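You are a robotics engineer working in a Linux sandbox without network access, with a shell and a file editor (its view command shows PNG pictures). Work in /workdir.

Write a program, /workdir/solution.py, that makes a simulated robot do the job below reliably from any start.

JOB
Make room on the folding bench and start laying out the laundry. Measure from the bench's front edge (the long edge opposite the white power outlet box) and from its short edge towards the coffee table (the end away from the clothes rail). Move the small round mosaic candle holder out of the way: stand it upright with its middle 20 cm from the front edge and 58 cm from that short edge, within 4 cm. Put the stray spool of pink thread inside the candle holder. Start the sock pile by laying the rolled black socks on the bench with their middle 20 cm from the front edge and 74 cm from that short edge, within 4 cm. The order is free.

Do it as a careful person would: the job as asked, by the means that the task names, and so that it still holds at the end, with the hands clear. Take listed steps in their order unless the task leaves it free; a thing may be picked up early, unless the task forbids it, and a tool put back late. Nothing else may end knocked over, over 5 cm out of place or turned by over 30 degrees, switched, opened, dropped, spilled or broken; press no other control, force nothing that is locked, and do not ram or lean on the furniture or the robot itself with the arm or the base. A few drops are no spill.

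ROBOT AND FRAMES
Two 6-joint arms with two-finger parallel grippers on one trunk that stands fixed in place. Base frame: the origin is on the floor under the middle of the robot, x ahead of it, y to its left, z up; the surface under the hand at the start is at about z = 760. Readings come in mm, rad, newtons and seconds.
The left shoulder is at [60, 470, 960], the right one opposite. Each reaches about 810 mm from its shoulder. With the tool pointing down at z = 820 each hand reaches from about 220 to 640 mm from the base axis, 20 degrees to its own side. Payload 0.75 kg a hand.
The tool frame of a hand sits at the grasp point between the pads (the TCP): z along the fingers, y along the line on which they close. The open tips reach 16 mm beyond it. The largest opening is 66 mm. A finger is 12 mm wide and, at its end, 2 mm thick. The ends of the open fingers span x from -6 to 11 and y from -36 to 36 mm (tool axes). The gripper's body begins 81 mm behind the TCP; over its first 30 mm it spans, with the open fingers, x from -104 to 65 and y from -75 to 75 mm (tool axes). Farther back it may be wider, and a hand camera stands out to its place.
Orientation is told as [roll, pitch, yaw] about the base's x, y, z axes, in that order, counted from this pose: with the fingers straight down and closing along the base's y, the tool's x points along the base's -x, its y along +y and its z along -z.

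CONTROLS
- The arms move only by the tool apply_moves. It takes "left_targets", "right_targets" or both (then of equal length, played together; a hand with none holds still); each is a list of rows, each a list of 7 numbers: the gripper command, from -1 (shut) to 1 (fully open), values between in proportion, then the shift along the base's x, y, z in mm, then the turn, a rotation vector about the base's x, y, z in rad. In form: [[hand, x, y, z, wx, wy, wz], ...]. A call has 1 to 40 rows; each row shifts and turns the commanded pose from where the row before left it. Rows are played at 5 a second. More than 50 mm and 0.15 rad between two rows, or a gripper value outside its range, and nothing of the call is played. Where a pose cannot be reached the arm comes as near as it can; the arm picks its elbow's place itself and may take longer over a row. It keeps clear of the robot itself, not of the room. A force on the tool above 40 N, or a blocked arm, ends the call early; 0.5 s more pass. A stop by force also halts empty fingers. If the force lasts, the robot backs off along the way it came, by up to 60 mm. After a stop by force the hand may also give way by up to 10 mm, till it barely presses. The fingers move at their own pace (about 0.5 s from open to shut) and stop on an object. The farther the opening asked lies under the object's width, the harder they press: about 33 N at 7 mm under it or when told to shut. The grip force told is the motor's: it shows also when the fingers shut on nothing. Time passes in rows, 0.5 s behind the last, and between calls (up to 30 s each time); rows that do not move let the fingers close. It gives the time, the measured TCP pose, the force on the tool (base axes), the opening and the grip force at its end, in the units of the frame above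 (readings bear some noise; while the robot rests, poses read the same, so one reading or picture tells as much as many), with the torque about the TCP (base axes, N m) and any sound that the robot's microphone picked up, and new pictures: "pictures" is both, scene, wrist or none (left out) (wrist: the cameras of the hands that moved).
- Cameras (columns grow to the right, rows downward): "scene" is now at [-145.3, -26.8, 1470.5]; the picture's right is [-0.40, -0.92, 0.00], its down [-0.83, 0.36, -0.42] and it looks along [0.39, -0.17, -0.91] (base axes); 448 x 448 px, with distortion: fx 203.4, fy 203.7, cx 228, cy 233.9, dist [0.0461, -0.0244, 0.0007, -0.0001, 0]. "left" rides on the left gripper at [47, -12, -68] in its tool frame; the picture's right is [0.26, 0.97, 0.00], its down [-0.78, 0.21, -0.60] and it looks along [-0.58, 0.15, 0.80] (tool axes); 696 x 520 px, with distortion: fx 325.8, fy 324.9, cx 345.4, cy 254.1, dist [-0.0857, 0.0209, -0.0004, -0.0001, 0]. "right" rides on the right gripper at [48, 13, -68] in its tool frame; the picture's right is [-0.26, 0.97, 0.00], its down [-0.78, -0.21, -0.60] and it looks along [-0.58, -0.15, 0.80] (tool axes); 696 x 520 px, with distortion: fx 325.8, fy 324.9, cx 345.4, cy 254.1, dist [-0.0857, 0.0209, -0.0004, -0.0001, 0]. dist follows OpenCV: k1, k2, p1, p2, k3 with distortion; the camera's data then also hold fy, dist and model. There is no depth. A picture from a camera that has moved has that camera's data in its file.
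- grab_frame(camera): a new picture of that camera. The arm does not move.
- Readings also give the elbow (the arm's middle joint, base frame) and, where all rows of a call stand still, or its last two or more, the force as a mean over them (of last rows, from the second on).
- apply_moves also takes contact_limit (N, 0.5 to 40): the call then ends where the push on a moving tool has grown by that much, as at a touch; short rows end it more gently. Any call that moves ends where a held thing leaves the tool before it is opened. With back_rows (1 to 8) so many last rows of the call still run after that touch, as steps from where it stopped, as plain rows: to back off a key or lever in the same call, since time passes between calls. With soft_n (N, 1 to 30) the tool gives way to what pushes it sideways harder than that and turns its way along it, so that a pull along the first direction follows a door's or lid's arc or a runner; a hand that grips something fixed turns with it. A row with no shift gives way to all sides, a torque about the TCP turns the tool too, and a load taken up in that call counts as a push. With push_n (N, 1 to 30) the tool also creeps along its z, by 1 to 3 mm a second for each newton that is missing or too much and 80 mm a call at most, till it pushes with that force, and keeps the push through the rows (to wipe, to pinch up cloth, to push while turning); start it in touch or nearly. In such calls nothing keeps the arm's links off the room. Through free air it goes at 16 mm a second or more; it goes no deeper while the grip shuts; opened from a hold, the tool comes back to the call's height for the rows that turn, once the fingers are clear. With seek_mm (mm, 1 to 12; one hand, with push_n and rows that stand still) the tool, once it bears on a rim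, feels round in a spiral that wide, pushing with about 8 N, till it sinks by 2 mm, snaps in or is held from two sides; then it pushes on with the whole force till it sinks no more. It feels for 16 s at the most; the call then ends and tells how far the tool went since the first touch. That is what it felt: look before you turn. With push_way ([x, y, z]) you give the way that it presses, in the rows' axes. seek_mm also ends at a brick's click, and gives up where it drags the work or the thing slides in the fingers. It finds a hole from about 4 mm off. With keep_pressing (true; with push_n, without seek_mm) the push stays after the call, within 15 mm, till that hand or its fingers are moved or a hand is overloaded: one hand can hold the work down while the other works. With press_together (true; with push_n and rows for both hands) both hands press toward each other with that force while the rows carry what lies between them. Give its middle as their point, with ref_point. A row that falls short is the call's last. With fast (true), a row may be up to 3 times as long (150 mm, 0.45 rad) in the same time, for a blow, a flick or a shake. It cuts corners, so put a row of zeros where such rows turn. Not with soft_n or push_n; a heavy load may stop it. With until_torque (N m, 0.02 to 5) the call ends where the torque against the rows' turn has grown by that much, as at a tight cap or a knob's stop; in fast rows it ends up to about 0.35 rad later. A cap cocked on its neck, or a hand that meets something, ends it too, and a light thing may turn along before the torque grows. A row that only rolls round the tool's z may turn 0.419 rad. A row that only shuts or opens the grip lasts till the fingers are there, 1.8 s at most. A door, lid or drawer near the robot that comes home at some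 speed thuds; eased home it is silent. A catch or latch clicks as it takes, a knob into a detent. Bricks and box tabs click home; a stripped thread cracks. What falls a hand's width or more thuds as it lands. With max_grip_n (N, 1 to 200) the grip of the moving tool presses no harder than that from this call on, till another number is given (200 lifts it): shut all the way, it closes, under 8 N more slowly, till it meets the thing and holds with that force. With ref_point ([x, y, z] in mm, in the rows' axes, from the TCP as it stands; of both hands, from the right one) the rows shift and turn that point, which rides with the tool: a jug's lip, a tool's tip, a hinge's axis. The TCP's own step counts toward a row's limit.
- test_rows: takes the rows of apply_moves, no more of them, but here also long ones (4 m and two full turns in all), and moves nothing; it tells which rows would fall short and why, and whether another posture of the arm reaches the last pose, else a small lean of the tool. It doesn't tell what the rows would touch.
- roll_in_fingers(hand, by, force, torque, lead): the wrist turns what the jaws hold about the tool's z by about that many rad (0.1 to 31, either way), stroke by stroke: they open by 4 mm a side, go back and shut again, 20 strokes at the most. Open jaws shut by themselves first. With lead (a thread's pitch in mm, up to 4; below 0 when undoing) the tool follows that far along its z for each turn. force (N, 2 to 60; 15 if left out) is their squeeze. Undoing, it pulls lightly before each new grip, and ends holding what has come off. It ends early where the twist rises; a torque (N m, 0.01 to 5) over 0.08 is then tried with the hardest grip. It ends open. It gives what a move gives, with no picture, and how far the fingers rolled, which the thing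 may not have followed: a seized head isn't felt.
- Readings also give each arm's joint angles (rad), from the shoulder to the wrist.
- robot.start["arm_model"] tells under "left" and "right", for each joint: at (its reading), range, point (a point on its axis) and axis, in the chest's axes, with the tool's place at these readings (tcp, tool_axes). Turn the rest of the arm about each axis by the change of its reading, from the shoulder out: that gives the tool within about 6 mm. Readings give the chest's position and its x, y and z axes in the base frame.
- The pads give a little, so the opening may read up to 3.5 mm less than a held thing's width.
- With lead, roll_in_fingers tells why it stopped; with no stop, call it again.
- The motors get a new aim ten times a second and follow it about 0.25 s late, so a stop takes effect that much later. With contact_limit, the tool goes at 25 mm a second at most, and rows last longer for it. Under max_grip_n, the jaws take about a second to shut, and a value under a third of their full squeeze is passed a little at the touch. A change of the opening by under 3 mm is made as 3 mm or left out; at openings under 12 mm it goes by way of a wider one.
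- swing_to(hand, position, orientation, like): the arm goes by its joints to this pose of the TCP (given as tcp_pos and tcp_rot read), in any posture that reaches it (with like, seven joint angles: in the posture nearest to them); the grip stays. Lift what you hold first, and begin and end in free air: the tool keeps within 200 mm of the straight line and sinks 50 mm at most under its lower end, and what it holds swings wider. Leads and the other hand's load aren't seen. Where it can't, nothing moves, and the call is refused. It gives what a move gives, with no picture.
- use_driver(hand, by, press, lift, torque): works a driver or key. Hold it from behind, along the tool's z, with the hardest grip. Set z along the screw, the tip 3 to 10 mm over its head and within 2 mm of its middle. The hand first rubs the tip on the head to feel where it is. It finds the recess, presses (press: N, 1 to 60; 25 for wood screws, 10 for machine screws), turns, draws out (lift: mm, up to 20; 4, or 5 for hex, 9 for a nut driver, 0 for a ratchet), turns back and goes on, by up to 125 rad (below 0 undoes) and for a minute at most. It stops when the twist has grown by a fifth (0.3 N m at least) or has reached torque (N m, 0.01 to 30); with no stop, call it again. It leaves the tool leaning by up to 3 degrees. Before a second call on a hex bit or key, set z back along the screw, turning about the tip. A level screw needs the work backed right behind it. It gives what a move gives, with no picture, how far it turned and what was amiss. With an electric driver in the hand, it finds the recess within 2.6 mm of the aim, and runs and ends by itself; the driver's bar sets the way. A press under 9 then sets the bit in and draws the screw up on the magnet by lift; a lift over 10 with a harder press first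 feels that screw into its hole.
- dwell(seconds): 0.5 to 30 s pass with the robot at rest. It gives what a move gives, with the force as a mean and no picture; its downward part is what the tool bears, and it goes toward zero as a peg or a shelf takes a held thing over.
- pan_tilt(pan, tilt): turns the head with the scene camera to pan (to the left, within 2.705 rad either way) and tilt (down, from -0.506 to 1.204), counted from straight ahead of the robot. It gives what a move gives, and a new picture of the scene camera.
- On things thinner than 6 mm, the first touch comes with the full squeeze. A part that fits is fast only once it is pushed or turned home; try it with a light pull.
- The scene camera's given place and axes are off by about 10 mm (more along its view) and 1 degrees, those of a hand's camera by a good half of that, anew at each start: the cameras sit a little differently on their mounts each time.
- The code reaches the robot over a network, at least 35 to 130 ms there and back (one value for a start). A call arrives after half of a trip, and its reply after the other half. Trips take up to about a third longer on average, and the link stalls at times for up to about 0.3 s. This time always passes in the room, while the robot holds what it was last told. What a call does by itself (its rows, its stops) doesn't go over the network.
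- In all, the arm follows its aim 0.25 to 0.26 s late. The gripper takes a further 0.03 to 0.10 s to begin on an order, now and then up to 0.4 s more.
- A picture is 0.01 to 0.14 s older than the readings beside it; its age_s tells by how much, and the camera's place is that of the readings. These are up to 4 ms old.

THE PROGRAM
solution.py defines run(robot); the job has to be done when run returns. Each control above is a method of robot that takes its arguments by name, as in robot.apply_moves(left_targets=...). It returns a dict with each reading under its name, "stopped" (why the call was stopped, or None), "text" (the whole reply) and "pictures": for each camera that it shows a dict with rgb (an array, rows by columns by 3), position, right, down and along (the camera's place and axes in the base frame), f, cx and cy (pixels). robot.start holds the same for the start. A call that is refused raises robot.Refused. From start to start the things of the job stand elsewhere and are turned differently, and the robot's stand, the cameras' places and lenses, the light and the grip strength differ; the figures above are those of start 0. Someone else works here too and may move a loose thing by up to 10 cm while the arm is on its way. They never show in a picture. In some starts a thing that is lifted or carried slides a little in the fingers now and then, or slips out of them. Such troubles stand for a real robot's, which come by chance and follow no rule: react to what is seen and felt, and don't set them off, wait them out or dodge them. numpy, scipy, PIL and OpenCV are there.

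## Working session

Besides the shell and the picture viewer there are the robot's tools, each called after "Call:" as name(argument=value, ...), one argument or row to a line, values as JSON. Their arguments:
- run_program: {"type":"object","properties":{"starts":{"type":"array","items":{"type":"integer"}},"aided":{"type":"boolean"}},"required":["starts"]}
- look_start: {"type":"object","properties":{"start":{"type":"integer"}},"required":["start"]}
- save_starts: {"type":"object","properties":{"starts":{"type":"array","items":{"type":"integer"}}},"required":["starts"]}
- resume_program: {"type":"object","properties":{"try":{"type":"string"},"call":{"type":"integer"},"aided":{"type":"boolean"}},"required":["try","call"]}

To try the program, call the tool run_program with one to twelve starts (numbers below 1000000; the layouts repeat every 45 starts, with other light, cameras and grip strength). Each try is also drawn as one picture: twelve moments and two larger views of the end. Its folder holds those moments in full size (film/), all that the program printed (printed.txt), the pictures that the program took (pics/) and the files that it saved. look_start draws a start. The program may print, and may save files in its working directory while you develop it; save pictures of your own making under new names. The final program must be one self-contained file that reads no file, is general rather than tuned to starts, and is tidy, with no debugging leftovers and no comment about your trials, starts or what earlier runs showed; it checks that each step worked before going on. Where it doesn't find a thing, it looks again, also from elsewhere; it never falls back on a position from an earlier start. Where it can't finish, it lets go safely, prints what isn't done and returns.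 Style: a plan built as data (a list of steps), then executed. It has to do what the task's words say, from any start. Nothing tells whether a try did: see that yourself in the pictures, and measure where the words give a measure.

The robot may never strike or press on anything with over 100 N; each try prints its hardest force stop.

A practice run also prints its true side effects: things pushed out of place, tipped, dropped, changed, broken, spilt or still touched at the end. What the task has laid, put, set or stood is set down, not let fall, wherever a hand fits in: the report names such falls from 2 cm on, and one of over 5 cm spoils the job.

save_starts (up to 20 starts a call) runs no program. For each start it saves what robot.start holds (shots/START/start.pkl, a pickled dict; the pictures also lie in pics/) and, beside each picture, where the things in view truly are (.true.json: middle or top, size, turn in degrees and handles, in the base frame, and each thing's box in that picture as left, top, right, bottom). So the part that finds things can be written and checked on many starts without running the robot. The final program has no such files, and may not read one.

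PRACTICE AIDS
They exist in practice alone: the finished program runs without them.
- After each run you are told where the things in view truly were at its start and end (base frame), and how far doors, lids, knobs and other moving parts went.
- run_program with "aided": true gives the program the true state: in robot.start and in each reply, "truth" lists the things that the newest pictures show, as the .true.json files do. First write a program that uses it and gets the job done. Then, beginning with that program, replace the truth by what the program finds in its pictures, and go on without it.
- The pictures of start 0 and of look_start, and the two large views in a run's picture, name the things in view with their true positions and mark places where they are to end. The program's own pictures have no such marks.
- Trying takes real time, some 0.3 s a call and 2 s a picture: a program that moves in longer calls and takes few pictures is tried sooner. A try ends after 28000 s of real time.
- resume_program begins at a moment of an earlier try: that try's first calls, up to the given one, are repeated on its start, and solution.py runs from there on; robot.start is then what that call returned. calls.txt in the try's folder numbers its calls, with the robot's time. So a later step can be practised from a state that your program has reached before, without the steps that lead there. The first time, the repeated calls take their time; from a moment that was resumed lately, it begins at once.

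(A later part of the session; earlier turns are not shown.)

```bash
cd /workdir && wc -l src/* && cat src/10_head.py src/20_view.py src/25_sight.py
```

```text
   49 src/10_head.py
   51 src/20_view.py
   96 src/25_sight.py
  122 src/26_things.py
   92 src/27_bench.py
   75 src/28_fallen.py
  151 src/30_arm.py
   82 src/40_eye.py
   76 src/50_grips.py
  361 src/60_work.py
   38 src/70_plan.py
 1193 total
from collections import namedtuple

import cv2
import numpy as np
from scipy import ndimage
from scipy.optimize import least_squares
from scipy.spatial.transform import Rotation
from scipy.stats import siegelslopes

BENCH_Z = 760.0
UP = np.array([0.0, 0.0, 1.0])
UNKNOWN = np.zeros(3)
OPEN = 66.0
TIP = 16.0


class Trouble(Exception):
    """A move or a look did not go as planned."""


def turn(vector):
    return cv2.Rodrigues(np.asarray(vector, float))[0]


def turn_between(start, end):
    return Rotation.from_matrix(end @ start.T).as_rotvec()


def unit(vector):
    return vector / np.linalg.norm(vector, axis=-1, keepdims=True)


def level(heading):
    return np.array([np.cos(heading), np.sin(heading), 0.0])


def heading_of(way):
    return np.arctan2(way[1], way[0])


def apart(one, other):
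    return np.linalg.norm((one - other)[..., :2], axis=-1)


def tool_axes(heading, lean=0.0, roll=0.0):
    """Fingers down, leaning toward the heading, or rolled so that they point to its left."""
    return turn(UP * heading) @ turn([0, -lean, 0]) @ turn([roll, 0, 0]) @ np.diag([-1.0, 1.0, -1.0])


class View:
    """A picture together with the place and axes of the camera that took it."""

    def __init__(self, picture, position=None, axes=None):
        self.rgb = picture["rgb"].astype(np.float32)
        self.lens = np.array([[picture["f"], 0, picture["cx"]],
                              [0, picture.get("fy", picture["f"]), picture["cy"]], [0, 0, 1.0]])
        self.dist = np.array(picture.get("dist", np.zeros(5)), float)
        self.position = np.array(picture["position"]) if position is None else position
        self.axes = np.transpose([picture[k] for k in ("right", "down", "along")]) if axes is None else axes
        self.clear = np.ones(self.rgb.shape[:2], np.uint8)

    def pixels(self, points):
        local = (np.asarray(points) - self.position) @ self.axes
        x, y = np.moveaxis(local[..., :2] / np.maximum(local[..., 2:], 1.0), -1, 0)
        k1, k2, p1, p2, k3 = self.dist
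        r = np.minimum(x * x + y * y, 2.8)
        gain = 1 + r * (k1 + r * (k2 + r * k3))
        bent = np.stack([x * gain + 2 * p1 * x * y + p2 * (r + 2 * x * x),
                         y * gain + 2 * p2 * x * y + p1 * (r + 2 * y * y)], -1)
        return bent * np.diag(self.lens)[:2] + self.lens[:2, 2]

    def rays(self, pixels):
        flat = cv2.undistortPoints(np.array(pixels, float).reshape(-1, 1, 2), self.lens, self.dist)[:, 0]
        return unit(np.c_[flat, np.ones(len(flat))]) @ self.axes.T

    def drop(self, points, height):
        """Where the lines of sight through the points meet a level plane."""
        sight = np.asarray(points) - self.position
        return self.position + sight * (height - self.position[2]) / sight[..., 2:]

    def sample(self, points):
        """The colours at a grid of points, and which of them are in plain sight."""
        where = np.clip(self.pixels(points), -9, 5000).astype(np.float32)
        return (cv2.remap(self.rgb, where, None, cv2.INTER_LINEAR),
                cv2.remap(self.clear, where, None, cv2.INTER_NEAREST) > 0)

    def hide(self, points, margin=0):
        """Marks what lies behind the convex hull of the points as out of sight."""
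        hull = cv2.convexHull(np.clip(self.pixels(points), -4000, 4000).astype(np.int32))
        cv2.fillConvexPoly(self.clear, hull, 0)
        cv2.polylines(self.clear, [hull], True, 0, 2 * margin + 1)


def grid(centre, half, cell):
    """A level square of points; rows run along y and columns along x."""
    steps = np.arange(-half, half + cell / 2, cell)
    x, y = np.meshgrid(steps, steps)
    return centre + np.stack([x, y, 0 * x], -1)


def finger_corners(side, width, back):
    """The corners of one finger's cross section, this far behind its tip, in tool axes."""
    near, far = 8.7 + 0.203 * back, -1.3 - 0.363 * back
    inner, outer = side * (width / 2 + 0.102 * back), side * (width / 2 + 1.7 + 0.437 * back)
    return np.array([[x, y, TIP - back] for x, y in ((near, outer), (near, inner), (far, inner), (far, outer))])


def locate_camera(view, width):
    """Corrects a hand camera's pose, given in tool axes, by the outline of the open fingers."""
    points, ways = [], []
    for side in (-1, 1):
        tip, middle, root = (finger_corners(side, width, back) for back in (0, 28, 40))
        for start, end in ((middle[0], tip[0]), (tip[1], tip[2]), (tip[2], root[2])):
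            points += list(np.linspace(start, end, 12)[1:-1])
            ways += [-side * unit(end - start)] * 10
    points, ways = np.array(points) - view.position, np.array(ways)
    grey = ndimage.gaussian_filter(view.rgb.mean(2), 1) + 8

    def outline(shift, twist=(0, 0, 0)):
        here, ahead = (view.pixels(view.position + (p - shift[..., None, :]) @ turn(twist))
                       for p in (points, points + ways))
        return here, unit(ahead - here)[..., ::-1] * [1, -1]

    def shade(pixels):
        return ndimage.map_coordinates(grey, [pixels[..., 1], pixels[..., 0]], order=1, mode="nearest")

    def misfit(error, edges, outward):
        gaps = ((outline(error[:3], error[3:] / 100)[0] - edges) * outward).sum(1)
        return np.r_[gaps / 0.3, error[3:]]

    shifts = np.stack(np.meshgrid(*[np.arange(-20, 20.1, 1.25)] * 3), -1).reshape(-1, 3)
    here, outward = outline(shifts)
    contrast = np.clip(np.log(shade(here + 5 * outward) / shade(here - 5 * outward)), -0.6, 0.6)
    error = np.r_[shifts[contrast.mean(1).argmax()], 0, 0, 0]
    for span in (10, 4):
        here, outward = outline(error[:3], error[3:] / 100)
        across = here[:, None] + outward[:, None] * np.arange(-span, span, 0.2)[:, None]
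        edges = across[range(len(here)), ndimage.gaussian_filter1d(shade(across), 4, order=1).argmax(1)]
        fit = least_squares(misfit, error, args=(edges, outward), loss="soft_l1")
        error = fit.x
    if np.mean(np.abs(fit.fun) < 2.5) < 0.75:
        return None
    return view.position + error[:3], turn(error[3:] / 100) @ view.axes


def darkness(rgb):
    return -np.log(np.minimum(rgb.max(-1), 70) + 14)


def paleness(rgb):
    return np.sqrt(np.maximum(rgb[..., 2] - 0.4 * rgb[..., 0], 0) + 6) / 3


def ring_candidates(view, shade, centre, half, radius):
    """Places in a level plane where the shade falls off all round a disc of about this radius."""
    points = grid(centre, half + 1.3 * radius, 1.25)
    rgb, clear = view.sample(points)
    slope = np.array([ndimage.gaussian_filter(shade(rgb), 1.2, order=order) for order in ((1, 0), (0, 1))])
    slope *= ndimage.binary_erosion(clear, iterations=2) / (np.hypot(*slope) + 0.03)
    offsets = np.mgrid[-24:25, -24:25] * 1.25
    distance = np.hypot(*offsets) + 1e-6
    score = 0
    for size in radius * np.array([0.8, 0.9, 1.0, 1.1, 1.2]):
        band = np.exp(-(distance - size) ** 2)
        kernels = -offsets / distance * band / band.sum()
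        score = np.maximum(score, sum(cv2.filter2D(s, -1, k) for s, k in zip(slope, kernels)))
    peaks = (score == ndimage.maximum_filter(score, 7)) & (score > 0.28)
    return points[peaks][np.argsort(-score[peaks])[:8]]


def ring_points(centre, radii, count=72):
    angles = np.arange(count) * 2 * np.pi / count
    return centre + np.c_[np.cos(angles), np.sin(angles), 0 * angles][:, None] * np.asarray(radii)[:, None]


def fit_ring(view, shade, centre, radius):
    """Fits a level circle to an edge; gives its centre, its radius and the share of it that shows."""
    picks = np.random.default_rng(0).integers(0, 1000, (120, 3))
    share = 0.0
    for span in (0.36, 0.14):
        points = ring_points(centre, radius * np.linspace(1 - span, 1 + span, 81))
        rgb, clear = view.sample(points)
        pixel = np.linalg.norm(centre - view.position) / view.lens[0, 0]
        slope = ndimage.gaussian_filter1d(shade(rgb), 32 * pixel / (span * radius), order=1, mode="nearest")
        edges = points[range(len(points)), slope.argmin(1), :2][clear.all(1)] - centre[:2]
        if len(edges) < 20:
            return centre, radius, 0.0
        terms, squares = np.c_[2 * edges, np.ones(len(edges))], (edges ** 2).sum(1)
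        trials = (np.linalg.pinv(terms[picks % len(edges)]) @ squares[picks % len(edges), None])[..., 0]
        fits = np.abs(trials @ terms.T - squares) / (2 * radius) < 0.02 * radius + 0.5 * pixel
        good = fits[fits.sum(1).argmax()]
        x, y, rest = np.linalg.lstsq(terms[good], squares[good], rcond=None)[0]
        centre, radius, share = centre + [x, y, 0], np.sqrt(max(rest + x * x + y * y, 1)), good.sum() / len(points)
    return centre, radius, share
```

```bash
cd /workdir && cat src/26_things.py src/27_bench.py
```

```text
HOLDER, SPOOL, SOCKS = "candle holder", "thread spool", "rolled socks"
SOCKS_SIZE = np.array([85.0, 61.0, 46.0])
RADIUS = {HOLDER: 39.0, SPOOL: 14.1, SOCKS: SOCKS_SIZE[0] / 2}
HEIGHT = {HOLDER: 68.0, SPOOL: 41.0, SOCKS: SOCKS_SIZE[2]}
BALL_RADIUS, MOUTH_OFFSET, MOUTH_RADIUS = 37.5, 32.0, 18.7
THREAD_RADIUS, THREAD_LENGTH = 11.2, 26.5
SIGHT_RANGE = 420.0


def wood_light(view):
    """How bright the lit wood is in a view, in its green channel."""
    return np.percentile(view.rgb[::8, ::8, 1], 85)


def is_mouth(view, centre, radius):
    """The holder's mouth is black within, and ringed by speckled glass."""
    inside, seen_inside = view.sample(ring_points(centre, radius * np.linspace(0.5, 0.9, 6)))
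    around, seen_around = view.sample(ring_points(centre, radius * np.linspace(1.15, 1.6, 6)))
    if min(seen_inside.mean(), seen_around.mean()) < 0.4:
        return False
    black = np.percentile(inside[seen_inside].mean(-1), 20)
    dull, usual, bright = np.percentile(around[seen_around].mean(-1), [15, 35, 85])
    return black < 0.22 * dull and usual > 14 and bright > 1.3 * dull


def is_pink(rgb):
    red, green, blue = np.moveaxis(rgb, -1, 0) + 4
    return (red > 1.55 * green) & (blue > 0.74 * green) & (red > 35)


def is_flange(view, centre, radius):
    """The spool's end is an even pale disc over pink thread; where no thread can show, a hole must vouch for it."""
    disc, seen = view.sample(ring_points(centre, radius * np.linspace(0.45, 0.75, 5)))
    if seen.mean() < 0.6:
        return False
    red, green, blue = np.median(disc[seen], 0)
    dull, bright = np.percentile(disc[seen][:, 1], [20, 80])
    if green < max(0.45 * wood_light(view), 0.72 * red) or blue < 0.6 * red or bright > 1.55 * dull:
        return False
    sight = unit(view.position - centre)
    flank = centre + 0.85 * radius * unit(sight * [1, 1, 0]) - np.outer(np.linspace(14, 36, 12), UP)
    thread, seen = view.sample(flank[None])
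    hole = view.sample(ring_points(centre, radius * np.array([0.0, 0.1]), 8))[0][..., 1].min() < 0.65 * dull
    return np.sum(is_pink(thread) & seen) > 3 or hole and (sight[2] > 0.95 or not seen.all())


RINGS = {HOLDER: (darkness, is_mouth, MOUTH_RADIUS), SPOOL: (paleness, is_flange, RADIUS[SPOOL])}


def find_top(view, name, near, half, bench):
    """The centre of an upright holder's or spool's round top, how large it seems and the share that shows."""
    shade, confirm, radius = RINGS[name]
    found = []
    for guess in ring_candidates(view, shade, np.r_[near[:2], BENCH_Z + HEIGHT[name]], half, radius):
        distance = np.linalg.norm(guess - view.position)
        if bench.holds(guess) and distance < SIGHT_RANGE:
            centre, size, share = fit_ring(view, shade, guess, radius)
            if share > (0.42 if distance < 150 else 0.62) and 0.8 < size / radius < 1.25 and confirm(view, centre, size):
                found.append((centre, size / radius, share))
    return max(found, key=lambda top: top[2], default=None)


def shows_spool(view, mouth):
    """Whether the holder's mouth shows the hole in the spool's top, its broad plain foot or its pink thread."""
    points = grid(mouth, 24, 0.5)
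    rgb = ndimage.gaussian_filter(view.sample(points)[0], (2, 2, 0))
    shade, ring = rgb[..., 1] + 15, np.abs(np.hypot(*np.mgrid[-12:13, -12:13]) - 11) < 1
    holes = ndimage.percentile_filter(shade, 25, footprint=ring) > 1.28 * shade
    inside = rgb[apart(points, mouth) < 17]
    pale = inside[:, 1] > 0.25 * wood_light(view)
    return holes[apart(points, mouth) < 14].any() or pale.mean() > 0.4 or is_pink(2 * inside).mean() > 0.12


def woodiness(view, rgb):
    """Above zero on wood, lit or shaded, and below zero on black and grey things."""
    wood = np.percentile(view.rgb[::8, ::8, 0] - view.rgb[::8, ::8, 2], 85)
    return rgb[..., 0] - rgb[..., 2] - np.minimum(0.31 * wood, 0.06 * wood + 0.56 * rgb[..., 2])


def speckle(view, centre):
    """How unevenly bright a patch is: cloth has about 0.01 and mosaic over 0.06."""
    rgb, clear = view.sample(grid(centre, 14, 1))
    shade = np.log(np.where(clear, rgb.mean(-1), np.median(rgb)) + 10)
    return np.std(ndimage.gaussian_filter(shade, 1.5) - ndimage.gaussian_filter(shade, 4))


def socks_gaps(pose, lines):
    """How far each line of sight, given as a row of points, passes from socks at x, y and heading."""
    local = (lines - [pose[0], pose[1], BENCH_Z + SOCKS_SIZE[2] / 2]) @ turn(UP * pose[2])
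    return 30 * (np.linalg.norm(2 * local / SOCKS_SIZE, 2.5, axis=-1).min(1) - 1)


def outline(view, centre, bench):
    """The points at which the dark around a centre first gives way to the bench's wood."""
    points = ring_points(centre, np.arange(10, 75, 0.5), 60)
    rgb, clear = view.sample(points)
    clear &= bench.holds(view.drop(points, BENCH_Z))
    wood = ndimage.gaussian_filter1d(woodiness(view, rgb), 2, mode="nearest") > 0
    first = range(len(points)), (wood | ~clear).argmax(1)
    return points[first][wood[first] & clear[first]]


def find_socks(view, near, half, bench):
    """The middle and the long axis of an evenly dark lump with the outline of the rolled socks."""
    points = grid(np.r_[near[:2], BENCH_Z + SOCKS_SIZE[2] / 2], half + 50, 2.5)
    rgb, clear = view.sample(points)
    dark = (ndimage.gaussian_filter(woodiness(view, rgb), 1) < 0) & clear & bench.holds(points, -20)
    depth = ndimage.gaussian_filter(2.5 * ndimage.distance_transform_edt(dark), 1.5)
    best, most = None, 30
    for guess in points[(depth == ndimage.maximum_filter(depth, 5)) & (depth > 18) & (depth < 42)]:
        edges = outline(view, guess, bench)
        if len(edges) <= most or speckle(view, guess) > 0.05 or np.linalg.norm(guess - view.position) > SIGHT_RANGE:
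            continue
        lines = np.stack([view.drop(edges, BENCH_Z + height) for height in np.linspace(0, SOCKS_SIZE[2], 31)], 1)
        fit = min((least_squares(socks_gaps, np.r_[guess[:2], heading], args=(lines,), loss="cauchy", f_scale=2,
                                 x_scale=[1, 1, 0.03]) for heading in (0, 1, 2)), key=lambda fit: fit.cost)
        count = np.sum(np.abs(fit.fun) < 2.5)
        if count > max(most, 0.78 * len(edges)):
            best, most = (np.r_[fit.x[:2], guess[2]], level(fit.x[2])), count
    return best


class Bench:
    """The bench's top, counted from the corner of its front edge and its coffee table end.

    The robot works at the front edge, and seen from there the coffee table end is the right one.
    """

    SIZE = np.array([1830.0, 950.0])

    def __init__(self, x, y, heading, length=SIZE[0], depth=SIZE[1]):
        self.corner = np.array([x, y, BENCH_Z])
        self.ways = np.array([level(heading), level(heading - np.pi / 2)])
        self.size = np.array([length, depth])

    def point(self, from_end, from_front):
        return self.corner + np.stack([from_end, from_front], -1) @ self.ways

    def measure(self, points):
        return (points - self.corner) @ self.ways.T

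    def holds(self, points, margin=0.0):
        measures = self.measure(points)
        return ((measures > margin) & (measures < self.size - margin)).all(-1)

    def edges(self):
        """The ends and the outward normal of the front, back, near short and far short edge."""
        (along, across), (length, depth) = self.ways, self.ways * self.size[:, None]
        a, b, c, d = self.corner, self.corner + length, self.corner + depth, self.corner + length + depth
        return [(a, b, -across), (c, d, across), (a, c, -along), (b, d, along)]


def rough_bench(views):
    """The corner and heading of the bench-sized rectangle that best covers and outlines the yellow wood."""
    cell = 12.0
    length, depth = (Bench.SIZE / cell).round().astype(int)
    steps = np.arange(-2400, 2400, cell)
    samples = [view.sample(grid(UP * BENCH_Z, 2400, cell)[:-1, :-1]) for view in views]
    count = sum(clear.astype(float) for _, clear in samples)
    wood = sum((rgb[..., 1] - rgb[..., 2]) * clear for rgb, clear in samples) / np.where(count, count, np.nan)
    lit = 0.7 * np.nanpercentile(wood, 97)
    best = (-np.inf,)
    for heading in np.radians(np.arange(0, 180, 1.0)):
        points = Bench(0, 0, heading).point(*np.meshgrid(steps, steps[steps > 0]))
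        plan = cv2.remap(wood, ((points[..., :2] + 2400) / cell).astype(np.float32), None, cv2.INTER_LINEAR,
                         borderValue=np.nan)
        rise = [np.nan_to_num(np.clip(np.roll(plan, -2, axis) - np.roll(plan, 2, axis), -10, 10)) for axis in (0, 1)]
        long, short = np.cumsum(rise[0], 1), np.cumsum(rise[1], 0)
        long, short = long[:, length:] - long[:, :-length], short[depth:] - short[:-depth]
        area = cv2.boxFilter(1.0 * (plan > lit), -1, (length, depth), anchor=(0, 0), normalize=False)
        score = (long[:-depth] - ndimage.minimum_filter1d(long, 11, 0)[depth:] + short[:, :-length]
                 - ndimage.minimum_filter1d(short, 25, 1)[:, length:] + 0.5 * area[:-depth, :-length])
        best = max(best, (score.max(), *points[np.unravel_index(score.argmax(), score.shape)][:2], heading))
    return np.array(best[1:])


def edge_rays(view, start, end, outward, span):
    """Lines of sight, in camera axes, to where the wood ends near an expected edge."""
    points = np.linspace(start, end, 62)[1:-1, None] + outward * np.arange(-span, span, 0.5)[:, None]
    rgb, clear = view.sample(points)
    slope = ndimage.gaussian_filter1d(rgb[..., 1] - 0.6 * rgb[..., 2], 5, order=1, mode="nearest")
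    steepest = slope.argmin(1)
    good = clear.all(1) & (slope.min(1) < -0.15) & (rgb[..., 1] - rgb[..., 2] > 6).all(1)
    return unit(points[range(len(points)), steepest][good] - view.position) @ view.axes


def find_bench(pictures):
    """Fits the bench and the head camera's seat on its mount to the edges in several pictures."""
    given = [View(picture) for picture in pictures]
    spread = np.array([8, 8, 12, 0.012, 0.012, 0.012, 1e3, 1e3, 1, 30, 30])
    expected = np.r_[np.zeros(6), rough_bench(given), Bench.SIZE]

    def seats(guess):
        return [(view.position + view.axes @ guess[:3], view.axes @ turn(guess[3:6])) for view in given]

    def misfit(guess, sights):
        edges = Bench(*guess[6:]).edges()
        gaps = [rays @ axes.T @ unit(np.cross(start - position, end - position)) / 0.002
                for (position, axes), seen in zip(seats(guess), sights) for (start, end, _), rays in zip(edges, seen)]
        return np.concatenate([0.3 * np.arcsinh(gap) for gap in gaps] + [(guess - expected) / spread])

    guess = expected
    for span in (60, 25, 15):
        sights = [[edge_rays(View(picture, *seat), *edge, span) for edge in Bench(*guess[6:]).edges()]
                  for picture, seat in zip(pictures, seats(guess))]
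        fit = least_squares(misfit, guess, args=(sights,), x_scale=spread)
        guess = fit.x
    front, _, end, _ = np.sum([[len(rays) for rays in seen] for seen in sights], 0)
    print("bench", guess, front, end, np.mean(np.abs(fit.fun) < 0.4))  #DBG
    if min(front, end) < 40 or np.mean(np.abs(fit.fun) < 0.4) < 0.85:
        return None
    return Bench(*guess[6:])
```

```bash
cd /workdir && cat src/28_fallen.py src/30_arm.py
```

```text
def find_ball(view, near, half, bench):
    """The centre and axis of a holder that may have tipped, found by its dark, many-coloured glass."""
    points = grid(np.r_[near[:2], BENCH_Z + BALL_RADIUS], half, 2)
    rgb, clear = view.sample(points)
    fine, coarse = (ndimage.gaussian_filter(np.diff(np.log(rgb + 15)), (blur, blur, 0)) for blur in (1, 2.2))
    motley = np.minimum(np.linalg.norm(fine - coarse, axis=-1) / 0.03, 1)
    motley *= ndimage.median_filter(rgb[..., 1], 9) < 0.7 * wood_light(view)
    motley *= ndimage.binary_erosion(clear & bench.holds(view.drop(points, BENCH_Z), -15), iterations=2)
    motley *= ~ndimage.binary_dilation(ndimage.binary_erosion(is_pink(rgb), iterations=3), iterations=6)
    disc = np.hypot(*np.mgrid[-19:20, -19:20]) < 19.5
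    cover = cv2.filter2D(motley, -1, disc / disc.sum()) * (unit(view.position - points)[..., 2] > 0.6)
    return fit_mouth(view, points.reshape(-1, 3)[cover.argmax()]) if cover.max() > 0.71 else None


def largest_patch(points, mask):
    labels, _ = ndimage.label(ndimage.binary_opening(mask, iterations=3))
    return points[labels == 1 + np.bincount(labels.ravel(), minlength=2)[1:].argmax()]


def fit_hull(view, patch, model, starts, spread):
    """The pose, near one of the starts, in which a model's points seem to span just what a patch spans."""
    ways = np.array([level(heading) for heading in np.arange(24) * np.pi / 12]).T

    def misfit(pose, start):
        gaps = (view.drop(model(*pose), patch[0, 2]) @ ways).max(0) - (patch @ ways).max(0)
        return np.r_[gaps, (pose - start) / spread]

    if len(patch) == 0:
        return None
    fit = min((least_squares(misfit, start, args=(np.array(start),), loss="soft_l1", x_scale=spread, max_nfev=30)
               for start in starts), key=lambda fit: fit.cost)
    print("hull", fit.x, np.sort(np.abs(fit.fun[:24]))[[12, 20, 23]], fit.fun[:24].mean().round(2), fit.fun[24:])  #DBG
    return fit.x if np.sqrt(np.mean(fit.fun ** 2)) < 1.3 else None


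def fit_mouth(view, ball):
    """Refines a holder's centre and gives its axis by the black oval of its mouth, where that shows."""
    def rim(x, y, tilt, heading):
        spin = turn(tilt * level(heading + np.pi / 2))
        return [x, y, ball[2]] + ring_points(MOUTH_OFFSET * UP, [MOUTH_RADIUS])[:, 0] @ spin.T

    points = grid(ball, 60, 0.7)
    rgb, clear = view.sample(points)
    shade = ndimage.gaussian_filter(rgb.mean(-1), 1.2)
    darkest, usual = np.percentile(shade[clear & (apart(points, ball) < 42)], [1, 50])
    black = clear & (shade < 0.7 * darkest + 0.3 * usual)
    starts = [(*ball[:2], 1.0, heading) for heading in range(6)]
    pose = fit_hull(view, largest_patch(points, black), rim, starts, [6, 6, 2, 9])
    if pose is None:
        return ball, UNKNOWN
    centre = np.r_[pose[:2], ball[2]]
    return centre, unit(rim(*pose).mean(0) - centre)


def find_thread(view, near, half, bench):
    """The centre and axis of a spool that may lie on its side, found by its pink thread."""
    def ends(x, y, z, heading):
        axis = level(heading)
        side = unit(np.cross(axis, view.position - [x, y, z]))
        angles = np.linspace(-1.5, 1.5, 21)[:, None]
        arc = [x, y, z] + THREAD_RADIUS * (np.sin(angles) * side + np.cos(angles) * np.cross(side, axis))
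        return np.vstack([arc - axis * THREAD_LENGTH / 2, arc + axis * THREAD_LENGTH / 2])

    points = grid(np.r_[near[:2], BENCH_Z + RADIUS[SPOOL]], half, 1)
    rgb, clear = view.sample(points)
    pink = largest_patch(points, is_pink(cv2.blur(rgb, (3, 3))) & clear & bench.holds(points))
    if len(pink) < 300:
        return None
    pose = fit_hull(view, pink, ends, [(*pink.mean(0), heading) for heading in range(3)], [9, 9, 6, 9])
    return None if pose is None else (view.drop(pose[:3], pink[0, 2]), level(pose[3]))


FALLEN = {HOLDER: find_ball, SPOOL: find_thread}
def hand_balls(place, axes):
    """The hand's bulk, as a row of ever larger balls behind each finger and one for each camera bracket."""
    balls = [(0, side, -back, 13 + 0.38 * back) for side in (-35, 35) for back in np.linspace(-TIP, 110, 10)]
    balls = np.array(balls + [(40, 0, -95, 28), (-75, 0, -115, 30)])
    return place + balls[:, :3] @ axes.T, balls[:, 3]


class Arm:
    """One arm, steered by its joint readings and what is known of their offsets."""

    JOINTS = [0, 1, 3, 4, 5, 6]
    REACH, SPAN, HAND_LENGTH, ELBOW_CRANK = 810.0, 606.0, 200.0, 0.2
    DECK_EDGE = np.array([175.0, 825.0])

    def __init__(self, robot, side):
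        self.robot, self.side = robot, side
        model = robot.start["arm_model"][side]
        chest = np.array(robot.start["chest position"])
        self.points = np.array(model["point"])[self.JOINTS] + chest
        self.axes = unit(np.array(model["axis"])[self.JOINTS])
        self.zero = np.array(model["at"])[self.JOINTS]
        self.limits = np.array(model["range"])[self.JOINTS]
        self.zero_place = np.array(model["tcp"]) + chest
        self.zero_axes = Rotation.from_matrix(np.transpose(model["tool_axes"])).as_matrix()
        self.shoulder = self.points[1]
        self.offsets, self.lead = np.zeros(6), np.zeros(6)
        self.opening = OPEN
        self.read(robot.start)

    def read(self, reply):
        self.joints = np.array(reply[self.side + "_joint angles"])[self.JOINTS]
        self.width = reply[self.side + "_width"]
        self.force = np.array(reply[self.side + "_wrist_force"])  #DBG

    def chain(self, joints):
        """The tool's place, its axes and the Jacobian at these joint angles."""
        rotation, shift = np.eye(3), np.zeros(3)
        points, axes = [], []
        for point, axis, angle in zip(self.points, self.axes, joints - self.zero):
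            points.append(rotation @ point + shift)
            axes.append(rotation @ axis)
            rotation = rotation @ turn(axis * angle)
            shift = points[-1] - rotation @ point
        place = rotation @ self.zero_place + shift
        jacobian = np.vstack([np.cross(axes, place - np.array(points)).T, np.transpose(axes)])
        return place, rotation @ self.zero_axes, jacobian

    def pose(self):
        return self.chain(self.joints + self.offsets)[:2]

    def miss(self, place):
        return np.linalg.norm(self.pose()[0] - place)

    def solve(self, place, axes, joints):
        """The joint readings for a pose, nearest to the given ones."""
        weight = np.array([1, 1, 1, 200, 200, 200.0])
        for _ in range(40):
            at, now, jacobian = self.chain(joints + self.offsets)
            miss = np.r_[place - at, turn_between(now, axes)] * weight
            if np.linalg.norm(miss) < 0.1:
                return joints
            jacobian = jacobian * weight[:, None]
            change = np.linalg.solve(jacobian.T @ jacobian + 30 * np.eye(6), jacobian.T @ miss)
            joints = joints + change * min(1, 0.3 / np.abs(change).max())
        raise Trouble("a place is out of reach")

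    def spots_in_range(self, spacing):
        """Spots at the bench's height, from just in front of the deck out to the arm's full reach."""
        nearest = np.array([self.DECK_EDGE[0] + 85, self.shoulder[1], BENCH_Z])
        spots = grid(nearest, 6 * spacing, spacing).reshape(-1, 3)
        return spots[(spots[:, 0] >= nearest[0]) & (apart(spots, self.shoulder) < self.REACH)]

    def deck_gap(self, place, axes):
        """How far the hand keeps from the deck that the arms stand on."""
        centres, radii = hand_balls(place, axes)
        return np.min(np.linalg.norm(np.maximum(centres[..., ::2] - self.DECK_EDGE, 0), axis=-1) - radii)

    def strain(self, place, axes):
        """How awkward a pose is: a stretched elbow makes friction read as force, and a straight wrist spins."""
        way = place - self.HAND_LENGTH * axes[:, 2] - self.shoulder
        if np.linalg.norm(way) > self.SPAN:
            return np.inf
        waist, rise, fold = heading_of(way), np.arcsin(unit(way)[2]), np.arccos(np.linalg.norm(way) / self.SPAN)
        forearm = turn(UP * waist) @ turn([0, fold - rise, 0])
        twist, bend, roll = Rotation.from_matrix(forearm.T @ axes @ tool_axes(0, np.pi / 2).T).as_euler("XYX")
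        elbow = 2 * fold + self.ELBOW_CRANK
        joints = np.array([waist, np.pi / 2 - rise - fold - self.ELBOW_CRANK, elbow, twist, bend, roll])
        room = np.minimum(joints - self.limits[:, 0], self.limits[:, 1] - joints).min()
        shortfalls = [(1.3 - elbow) / 0.2, (0.65 - bend) / 0.2, (0.2 - room) / 0.06,
                      (24 - self.deck_gap(place, axes)) / 5]
        return np.sum(np.maximum(shortfalls, 0) ** 2) + (twist / 1.5) ** 4 + (roll / 2) ** 2

    def give(self, place):
        """The slack that friction takes up in each joint, and the sag; both grow with the reach."""
        reach = apart(place, self.shoulder) / 1000
        slack = np.array([2.2, 7.2 + 26.5 * reach, 6.5, 1.8, 3.0, 2.6]) / 1000
        return slack, np.array([0, 0.1 * reach, 0, 0, 0, 0])

    def move(self, place, axes, opening=None, step=30.0, touching=False):
        """Goes straight to a pose, with each joint's command leading it by its slack."""
        start, start_axes = self.pose()
        shift, twist = place - start, turn_between(start_axes, axes)
        count = int(max(np.linalg.norm(shift) / step, np.linalg.norm(twist) / 0.11)) + 1
        slack, sag = self.give(start)
        was, joints, lead, rows = self.joints, self.joints, np.clip(self.lead, -slack, slack), []
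        before = self.chain(joints + self.lead - sag)
        for part in np.arange(1, count + 1) / count:
            aim = self.solve(start + shift * part, turn(twist * part) @ start_axes, joints)
            slack, sag = self.give(start + shift * part)
            joints, lead = aim, np.where(np.abs(aim - joints) * count > 0.002, np.sign(aim - joints) * slack, lead)
            after = self.chain(joints + lead - sag)
            row = np.r_[after[0] - before[0], turn_between(before[1], after[1])]
            pieces = int(max(np.linalg.norm(row[:3]) / 48, np.linalg.norm(row[3:]) / 0.145)) + 1
            rows += [row / pieces] * pieces
            before = after
        self.play(rows + [np.zeros(6)], opening)
        self.lead = joints + lead - self.joints
        print("   move", place.round(), (self.pose()[0] - place).round(1), turn_between(axes, self.pose()[1]).round(3), "q", self.joints, "F", self.force, "w", self.width)  #DBG
        if not touching:
            self.lead = np.where(np.abs(self.joints - was) > 0.004, lead, np.clip(self.lead, -slack, slack))

    def play(self, rows, opening, **options):
        self.opening = self.opening if opening is None else opening
        grip = float(np.clip(2 * self.opening / OPEN - 1, -1, 1))
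        for first in range(0, len(rows), 40):
            targets = [[grip, *map(float, row)] for row in rows[first:first + 40]]
            reply = self.robot.apply_moves(**{self.side + "_targets": targets}, **options)
            self.read(reply)
            if reply["stopped"] or "out of reach" in reply["text"]:
                self.lead = np.zeros(6)
                raise Trouble(reply["stopped"] or "the arm fell short of a place")

    def jaws(self, opening, rows=3, **options):
        self.play([np.zeros(6)] * rows, opening, **options)

    def lower(self, place, axes, heights):
        """Steps down through heights over a place till something bears the hand; gives the height reached."""
        reached, touching = self.pose()[0][2] - place[2], False
        for height in heights:
            if height < reached - 1.5:
                self.move(place + height * UP, axes, step=8, touching=touching)
                reached = self.pose()[0][2] - place[2]
                if touching and reached - height > 3.5 + np.clip(0.4 * reached, 0, 4):
                    self.move(*self.pose(), touching=True)
                    break
                touching = True
        return reached

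    def shift(self, way, step):
        place, axes = self.pose()
        self.move(place + way, axes, step=step)
```

```bash
cd /workdir && cat src/40_eye.py src/50_grips.py
```

```text
class Eye:
    """A hand camera. Its sightings of round tops and of the bench's edge also tell how the joints read wrong."""

    SPREAD = np.radians([1.5, 0.6, 0.8, 3.0, 2.0, 2.5])

    def __init__(self, arm, bench):
        self.arm, self.bench = arm, bench
        view = View(arm.robot.start["pictures"][arm.side])
        self.mount = (view.position - arm.zero_place) @ arm.zero_axes, arm.zero_axes.T @ view.axes
        self.marks, self.latest, self.sightings, self.edge_sightings = [], {}, [], []

    def picture(self):
        return self.arm.robot.grab_frame(camera=self.arm.side)["pictures"][self.arm.side]

    def find_mount(self, pictures):
        blend = dict(pictures[0], rgb=np.mean([picture["rgb"] for picture in pictures], 0))
        mount = locate_camera(View(blend, *self.mount), self.arm.width)
        self.mount = mount or self.mount
        return mount is not None

    def seat(self, joints):
        place, axes, _ = self.arm.chain(joints)
        return place + axes @ self.mount[0], axes @ self.mount[1]

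    def view(self, picture):
        view = View(picture, *self.seat(self.arm.joints + self.arm.offsets))
        place, axes = self.arm.pose()
        for side in (-1, 1):
            view.hide(place + np.vstack([finger_corners(side, self.arm.width, back) for back in (0, 70)]) @ axes.T, 2)
        return view

    def adjust(self, marks, sightings):
        """Fits the joints' offsets and the places of the sighted tops to all that has been seen."""
        def misfit(guess):
            gaps = [guess[:6] / self.SPREAD]
            for mark, joints, seen in sightings:
                position, axes = self.seat(joints + guess[:6])
                expected = (np.r_[guess[6:].reshape(-1, 2)[mark], marks[mark][2]] - position) @ axes
                distance = np.linalg.norm(seen)
                gaps.append(np.cross(expected, seen / distance) / (0.3 + distance / 250))
                gaps.append([np.arcsinh((np.linalg.norm(expected) - distance) / (distance / 105) ** 2)])
            for joints, rays in self.edge_sightings:
                position, axes = self.seat(joints + guess[:6])
                normal = unit(np.cross(self.bench.corner - position, self.bench.ways[0]))
                gaps.append(np.arcsinh(rays @ axes.T @ normal / 0.012))
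            return np.concatenate(gaps)

        guess = np.r_[self.arm.offsets, np.ravel([mark[:2] for mark in marks])]
        return least_squares(misfit, guess, x_scale=np.r_[self.SPREAD, [10] * 2 * len(marks)], max_nfev=8)

    def note_edge(self, view):
        """Takes in the stretch of the bench's front edge that a view shows."""
        along, across = self.bench.measure(view.position)
        rays = edge_rays(view, self.bench.point(along - 100, 0), self.bench.point(along + 350, 0),
                         -self.bench.ways[1], 20 if self.edge_sightings else 45)
        if across < 20 or len(rays) < 16:
            return
        along, across = self.bench.measure(view.drop(view.position + rays @ view.axes.T, BENCH_Z)).T
        rays = rays[np.abs(np.polyval(siegelslopes(across, along)[:2], along) - across) < 1.5]
        if len(rays) >= 16:
            self.edge_sightings = self.edge_sightings[-7:] + [(self.arm.joints, rays[[1, -2]])]
            self.arm.offsets = self.adjust(self.marks, self.sightings).x[:6]
            print("edge", len(rays), np.median(across).round(1), np.degrees(self.arm.offsets))  #DBG

    def note_top(self, name, seen):
        """Takes in a sighting of a round top, given in camera axes, and tells where that top is."""
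        height = BENCH_Z + HEIGHT[name]
        position, axes = self.seat(self.arm.joints + self.arm.offsets)
        moved = self.marks + [np.r_[(position + axes @ seen)[:2], height]], len(self.marks), 9.0
        options = [moved] + ([(self.marks, self.latest[name], 0.0)] if name in self.latest else [])
        fits = [(self.adjust(marks, self.sightings + [(mark, self.arm.joints, seen)]), marks, mark, doubt)
                for marks, mark, doubt in options]
        fit, marks, mark, _ = min(fits, key=lambda option: option[0].cost + option[3])
        self.sightings = self.sightings[-24:] + [(mark, self.arm.joints, seen)]
        self.marks = [np.r_[spot, old[2]] for spot, old in zip(fit.x[6:].reshape(-1, 2), marks)]
        self.latest[name], self.arm.offsets = mark, fit.x[:6]
        position, axes = self.seat(self.arm.joints + self.arm.offsets)
        sight = axes @ seen
        print("note", name, mark, [round(f[0].cost, 1) for f in fits], np.degrees(fit.x[:6]), position + sight)  #DBG
        return position + sight * (height - position[2]) / sight[2]


RELEASE_SLANT = 0.65
PAD_MIDDLE = 3.5
SPOOL_BITE = 5.0
CARRY_HEIGHT = 28.0

Handling = namedtuple("Handling", "squeeze least_width release_width")
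HANDLING = {HOLDER: Handling(200, 1.2, 10.0), SPOOL: Handling(200, 15.0, 44.0), SOCKS: Handling(14, 8.0, OPEN)}


def wall_grip(mouth, azimuth, side, slant):
    """The holder is wider than the jaws, so they pinch its sloping wall with one finger in the mouth.

    The more the fingers slant, the less deep they fit in, and the closer to the wall the inner one must keep.
    """
    axes = tool_axes(azimuth + side * np.pi / 2, roll=-side * slant)
    depth, aside = 26 - 17 * slant, 8 * slant - 4.5
    return mouth + 20.5 * level(azimuth) - UP + axes @ [-PAD_MIDDLE, -side * aside, depth - TIP], axes


def tip_grip(point, heading, lean, bite=0.0):
    """The pose that has a point between the fingers, this far behind their ends."""
    axes = tool_axes(heading, lean)
    return point - axes @ [PAD_MIDDLE, 0, TIP - bite], axes


def hook_path(centre, axis):
    """The way of a hook that dips in over the upper lip of the tipped holder and rolls it upright."""
    tilt, outward = np.arccos(axis[2]), level(heading_of(axis))
    rolled = np.linspace(0, tilt - 0.12, 5)[:, None]
    lip = tilt - rolled - np.arctan2(MOUTH_RADIUS, MOUTH_OFFSET)
    path = centre + 9 * outward + BALL_RADIUS * ((np.sin(lip) - rolled) * outward + np.cos(lip) * UP)
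    return [path[0] + 10 * outward + 50 * UP, path[0] + 6 * outward, *path[1:]]


def carried(pose, start, end, angle):
    """The hand's pose once what it holds has gone from start to end and turned about the vertical."""
    spin = turn(UP * angle)
    return end + spin @ (pose[0] - start), spin @ pose[1]


def crowding(pose, others):
    """A cost for how deep the hand would be in the other things."""
    centres, radii = hand_balls(*pose)
    cost = 0.0
    for name, place in others.items():
        gaps = np.linalg.norm(centres - np.r_[place[:2], BENCH_Z + HEIGHT[name] / 2], axis=-1) - radii - RADIUS[name]
        cost += np.clip(-gaps.min(), 0, 25)
    return cost


def free_spot(name, goal, leeway, others):
    """The place close to a goal that leaves room between a thing and the others."""
    spots = grid(goal, leeway, 4).reshape(-1, 3)
    gaps = np.full(len(spots), 25.0)
    for other, place in others.items():
        gaps = np.minimum(gaps, apart(spots, place) - RADIUS[name] - RADIUS[other])
    if gaps.max() < 4:
        raise Trouble(f"the place for the {name} is taken")
    return spots[np.argmax(gaps - 0.3 * apart(spots, goal))]


def route(name, start, end, others):
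    """A point on the way and a lift that take a load round the other things, or else over them."""
    vias = grid((start + end) / 2, 160, 16).reshape(-1, 3)
    paths = np.concatenate([np.linspace(start, vias, 25), np.linspace(vias, end, 25)])
    lifts = np.full(len(vias), CARRY_HEIGHT)
    costs = apart(start, vias) + apart(vias, end) + 0.01 * apart(vias, (start + end) / 2)
    for other, place in others.items():
        gaps = apart(paths, place) - RADIUS[name] - RADIUS[other]
        blocked = gaps.min(0) < min(14, gaps[0, 0] - 1, gaps[-1, 0] - 1)
        lifts = np.maximum(lifts, blocked * (HEIGHT[other] + 20))
        costs += 4 * np.clip(35 - gaps.min(0), 0, 21)
    best = np.argmin(costs + 5 * lifts)
    return vias[best], lifts[best]
```

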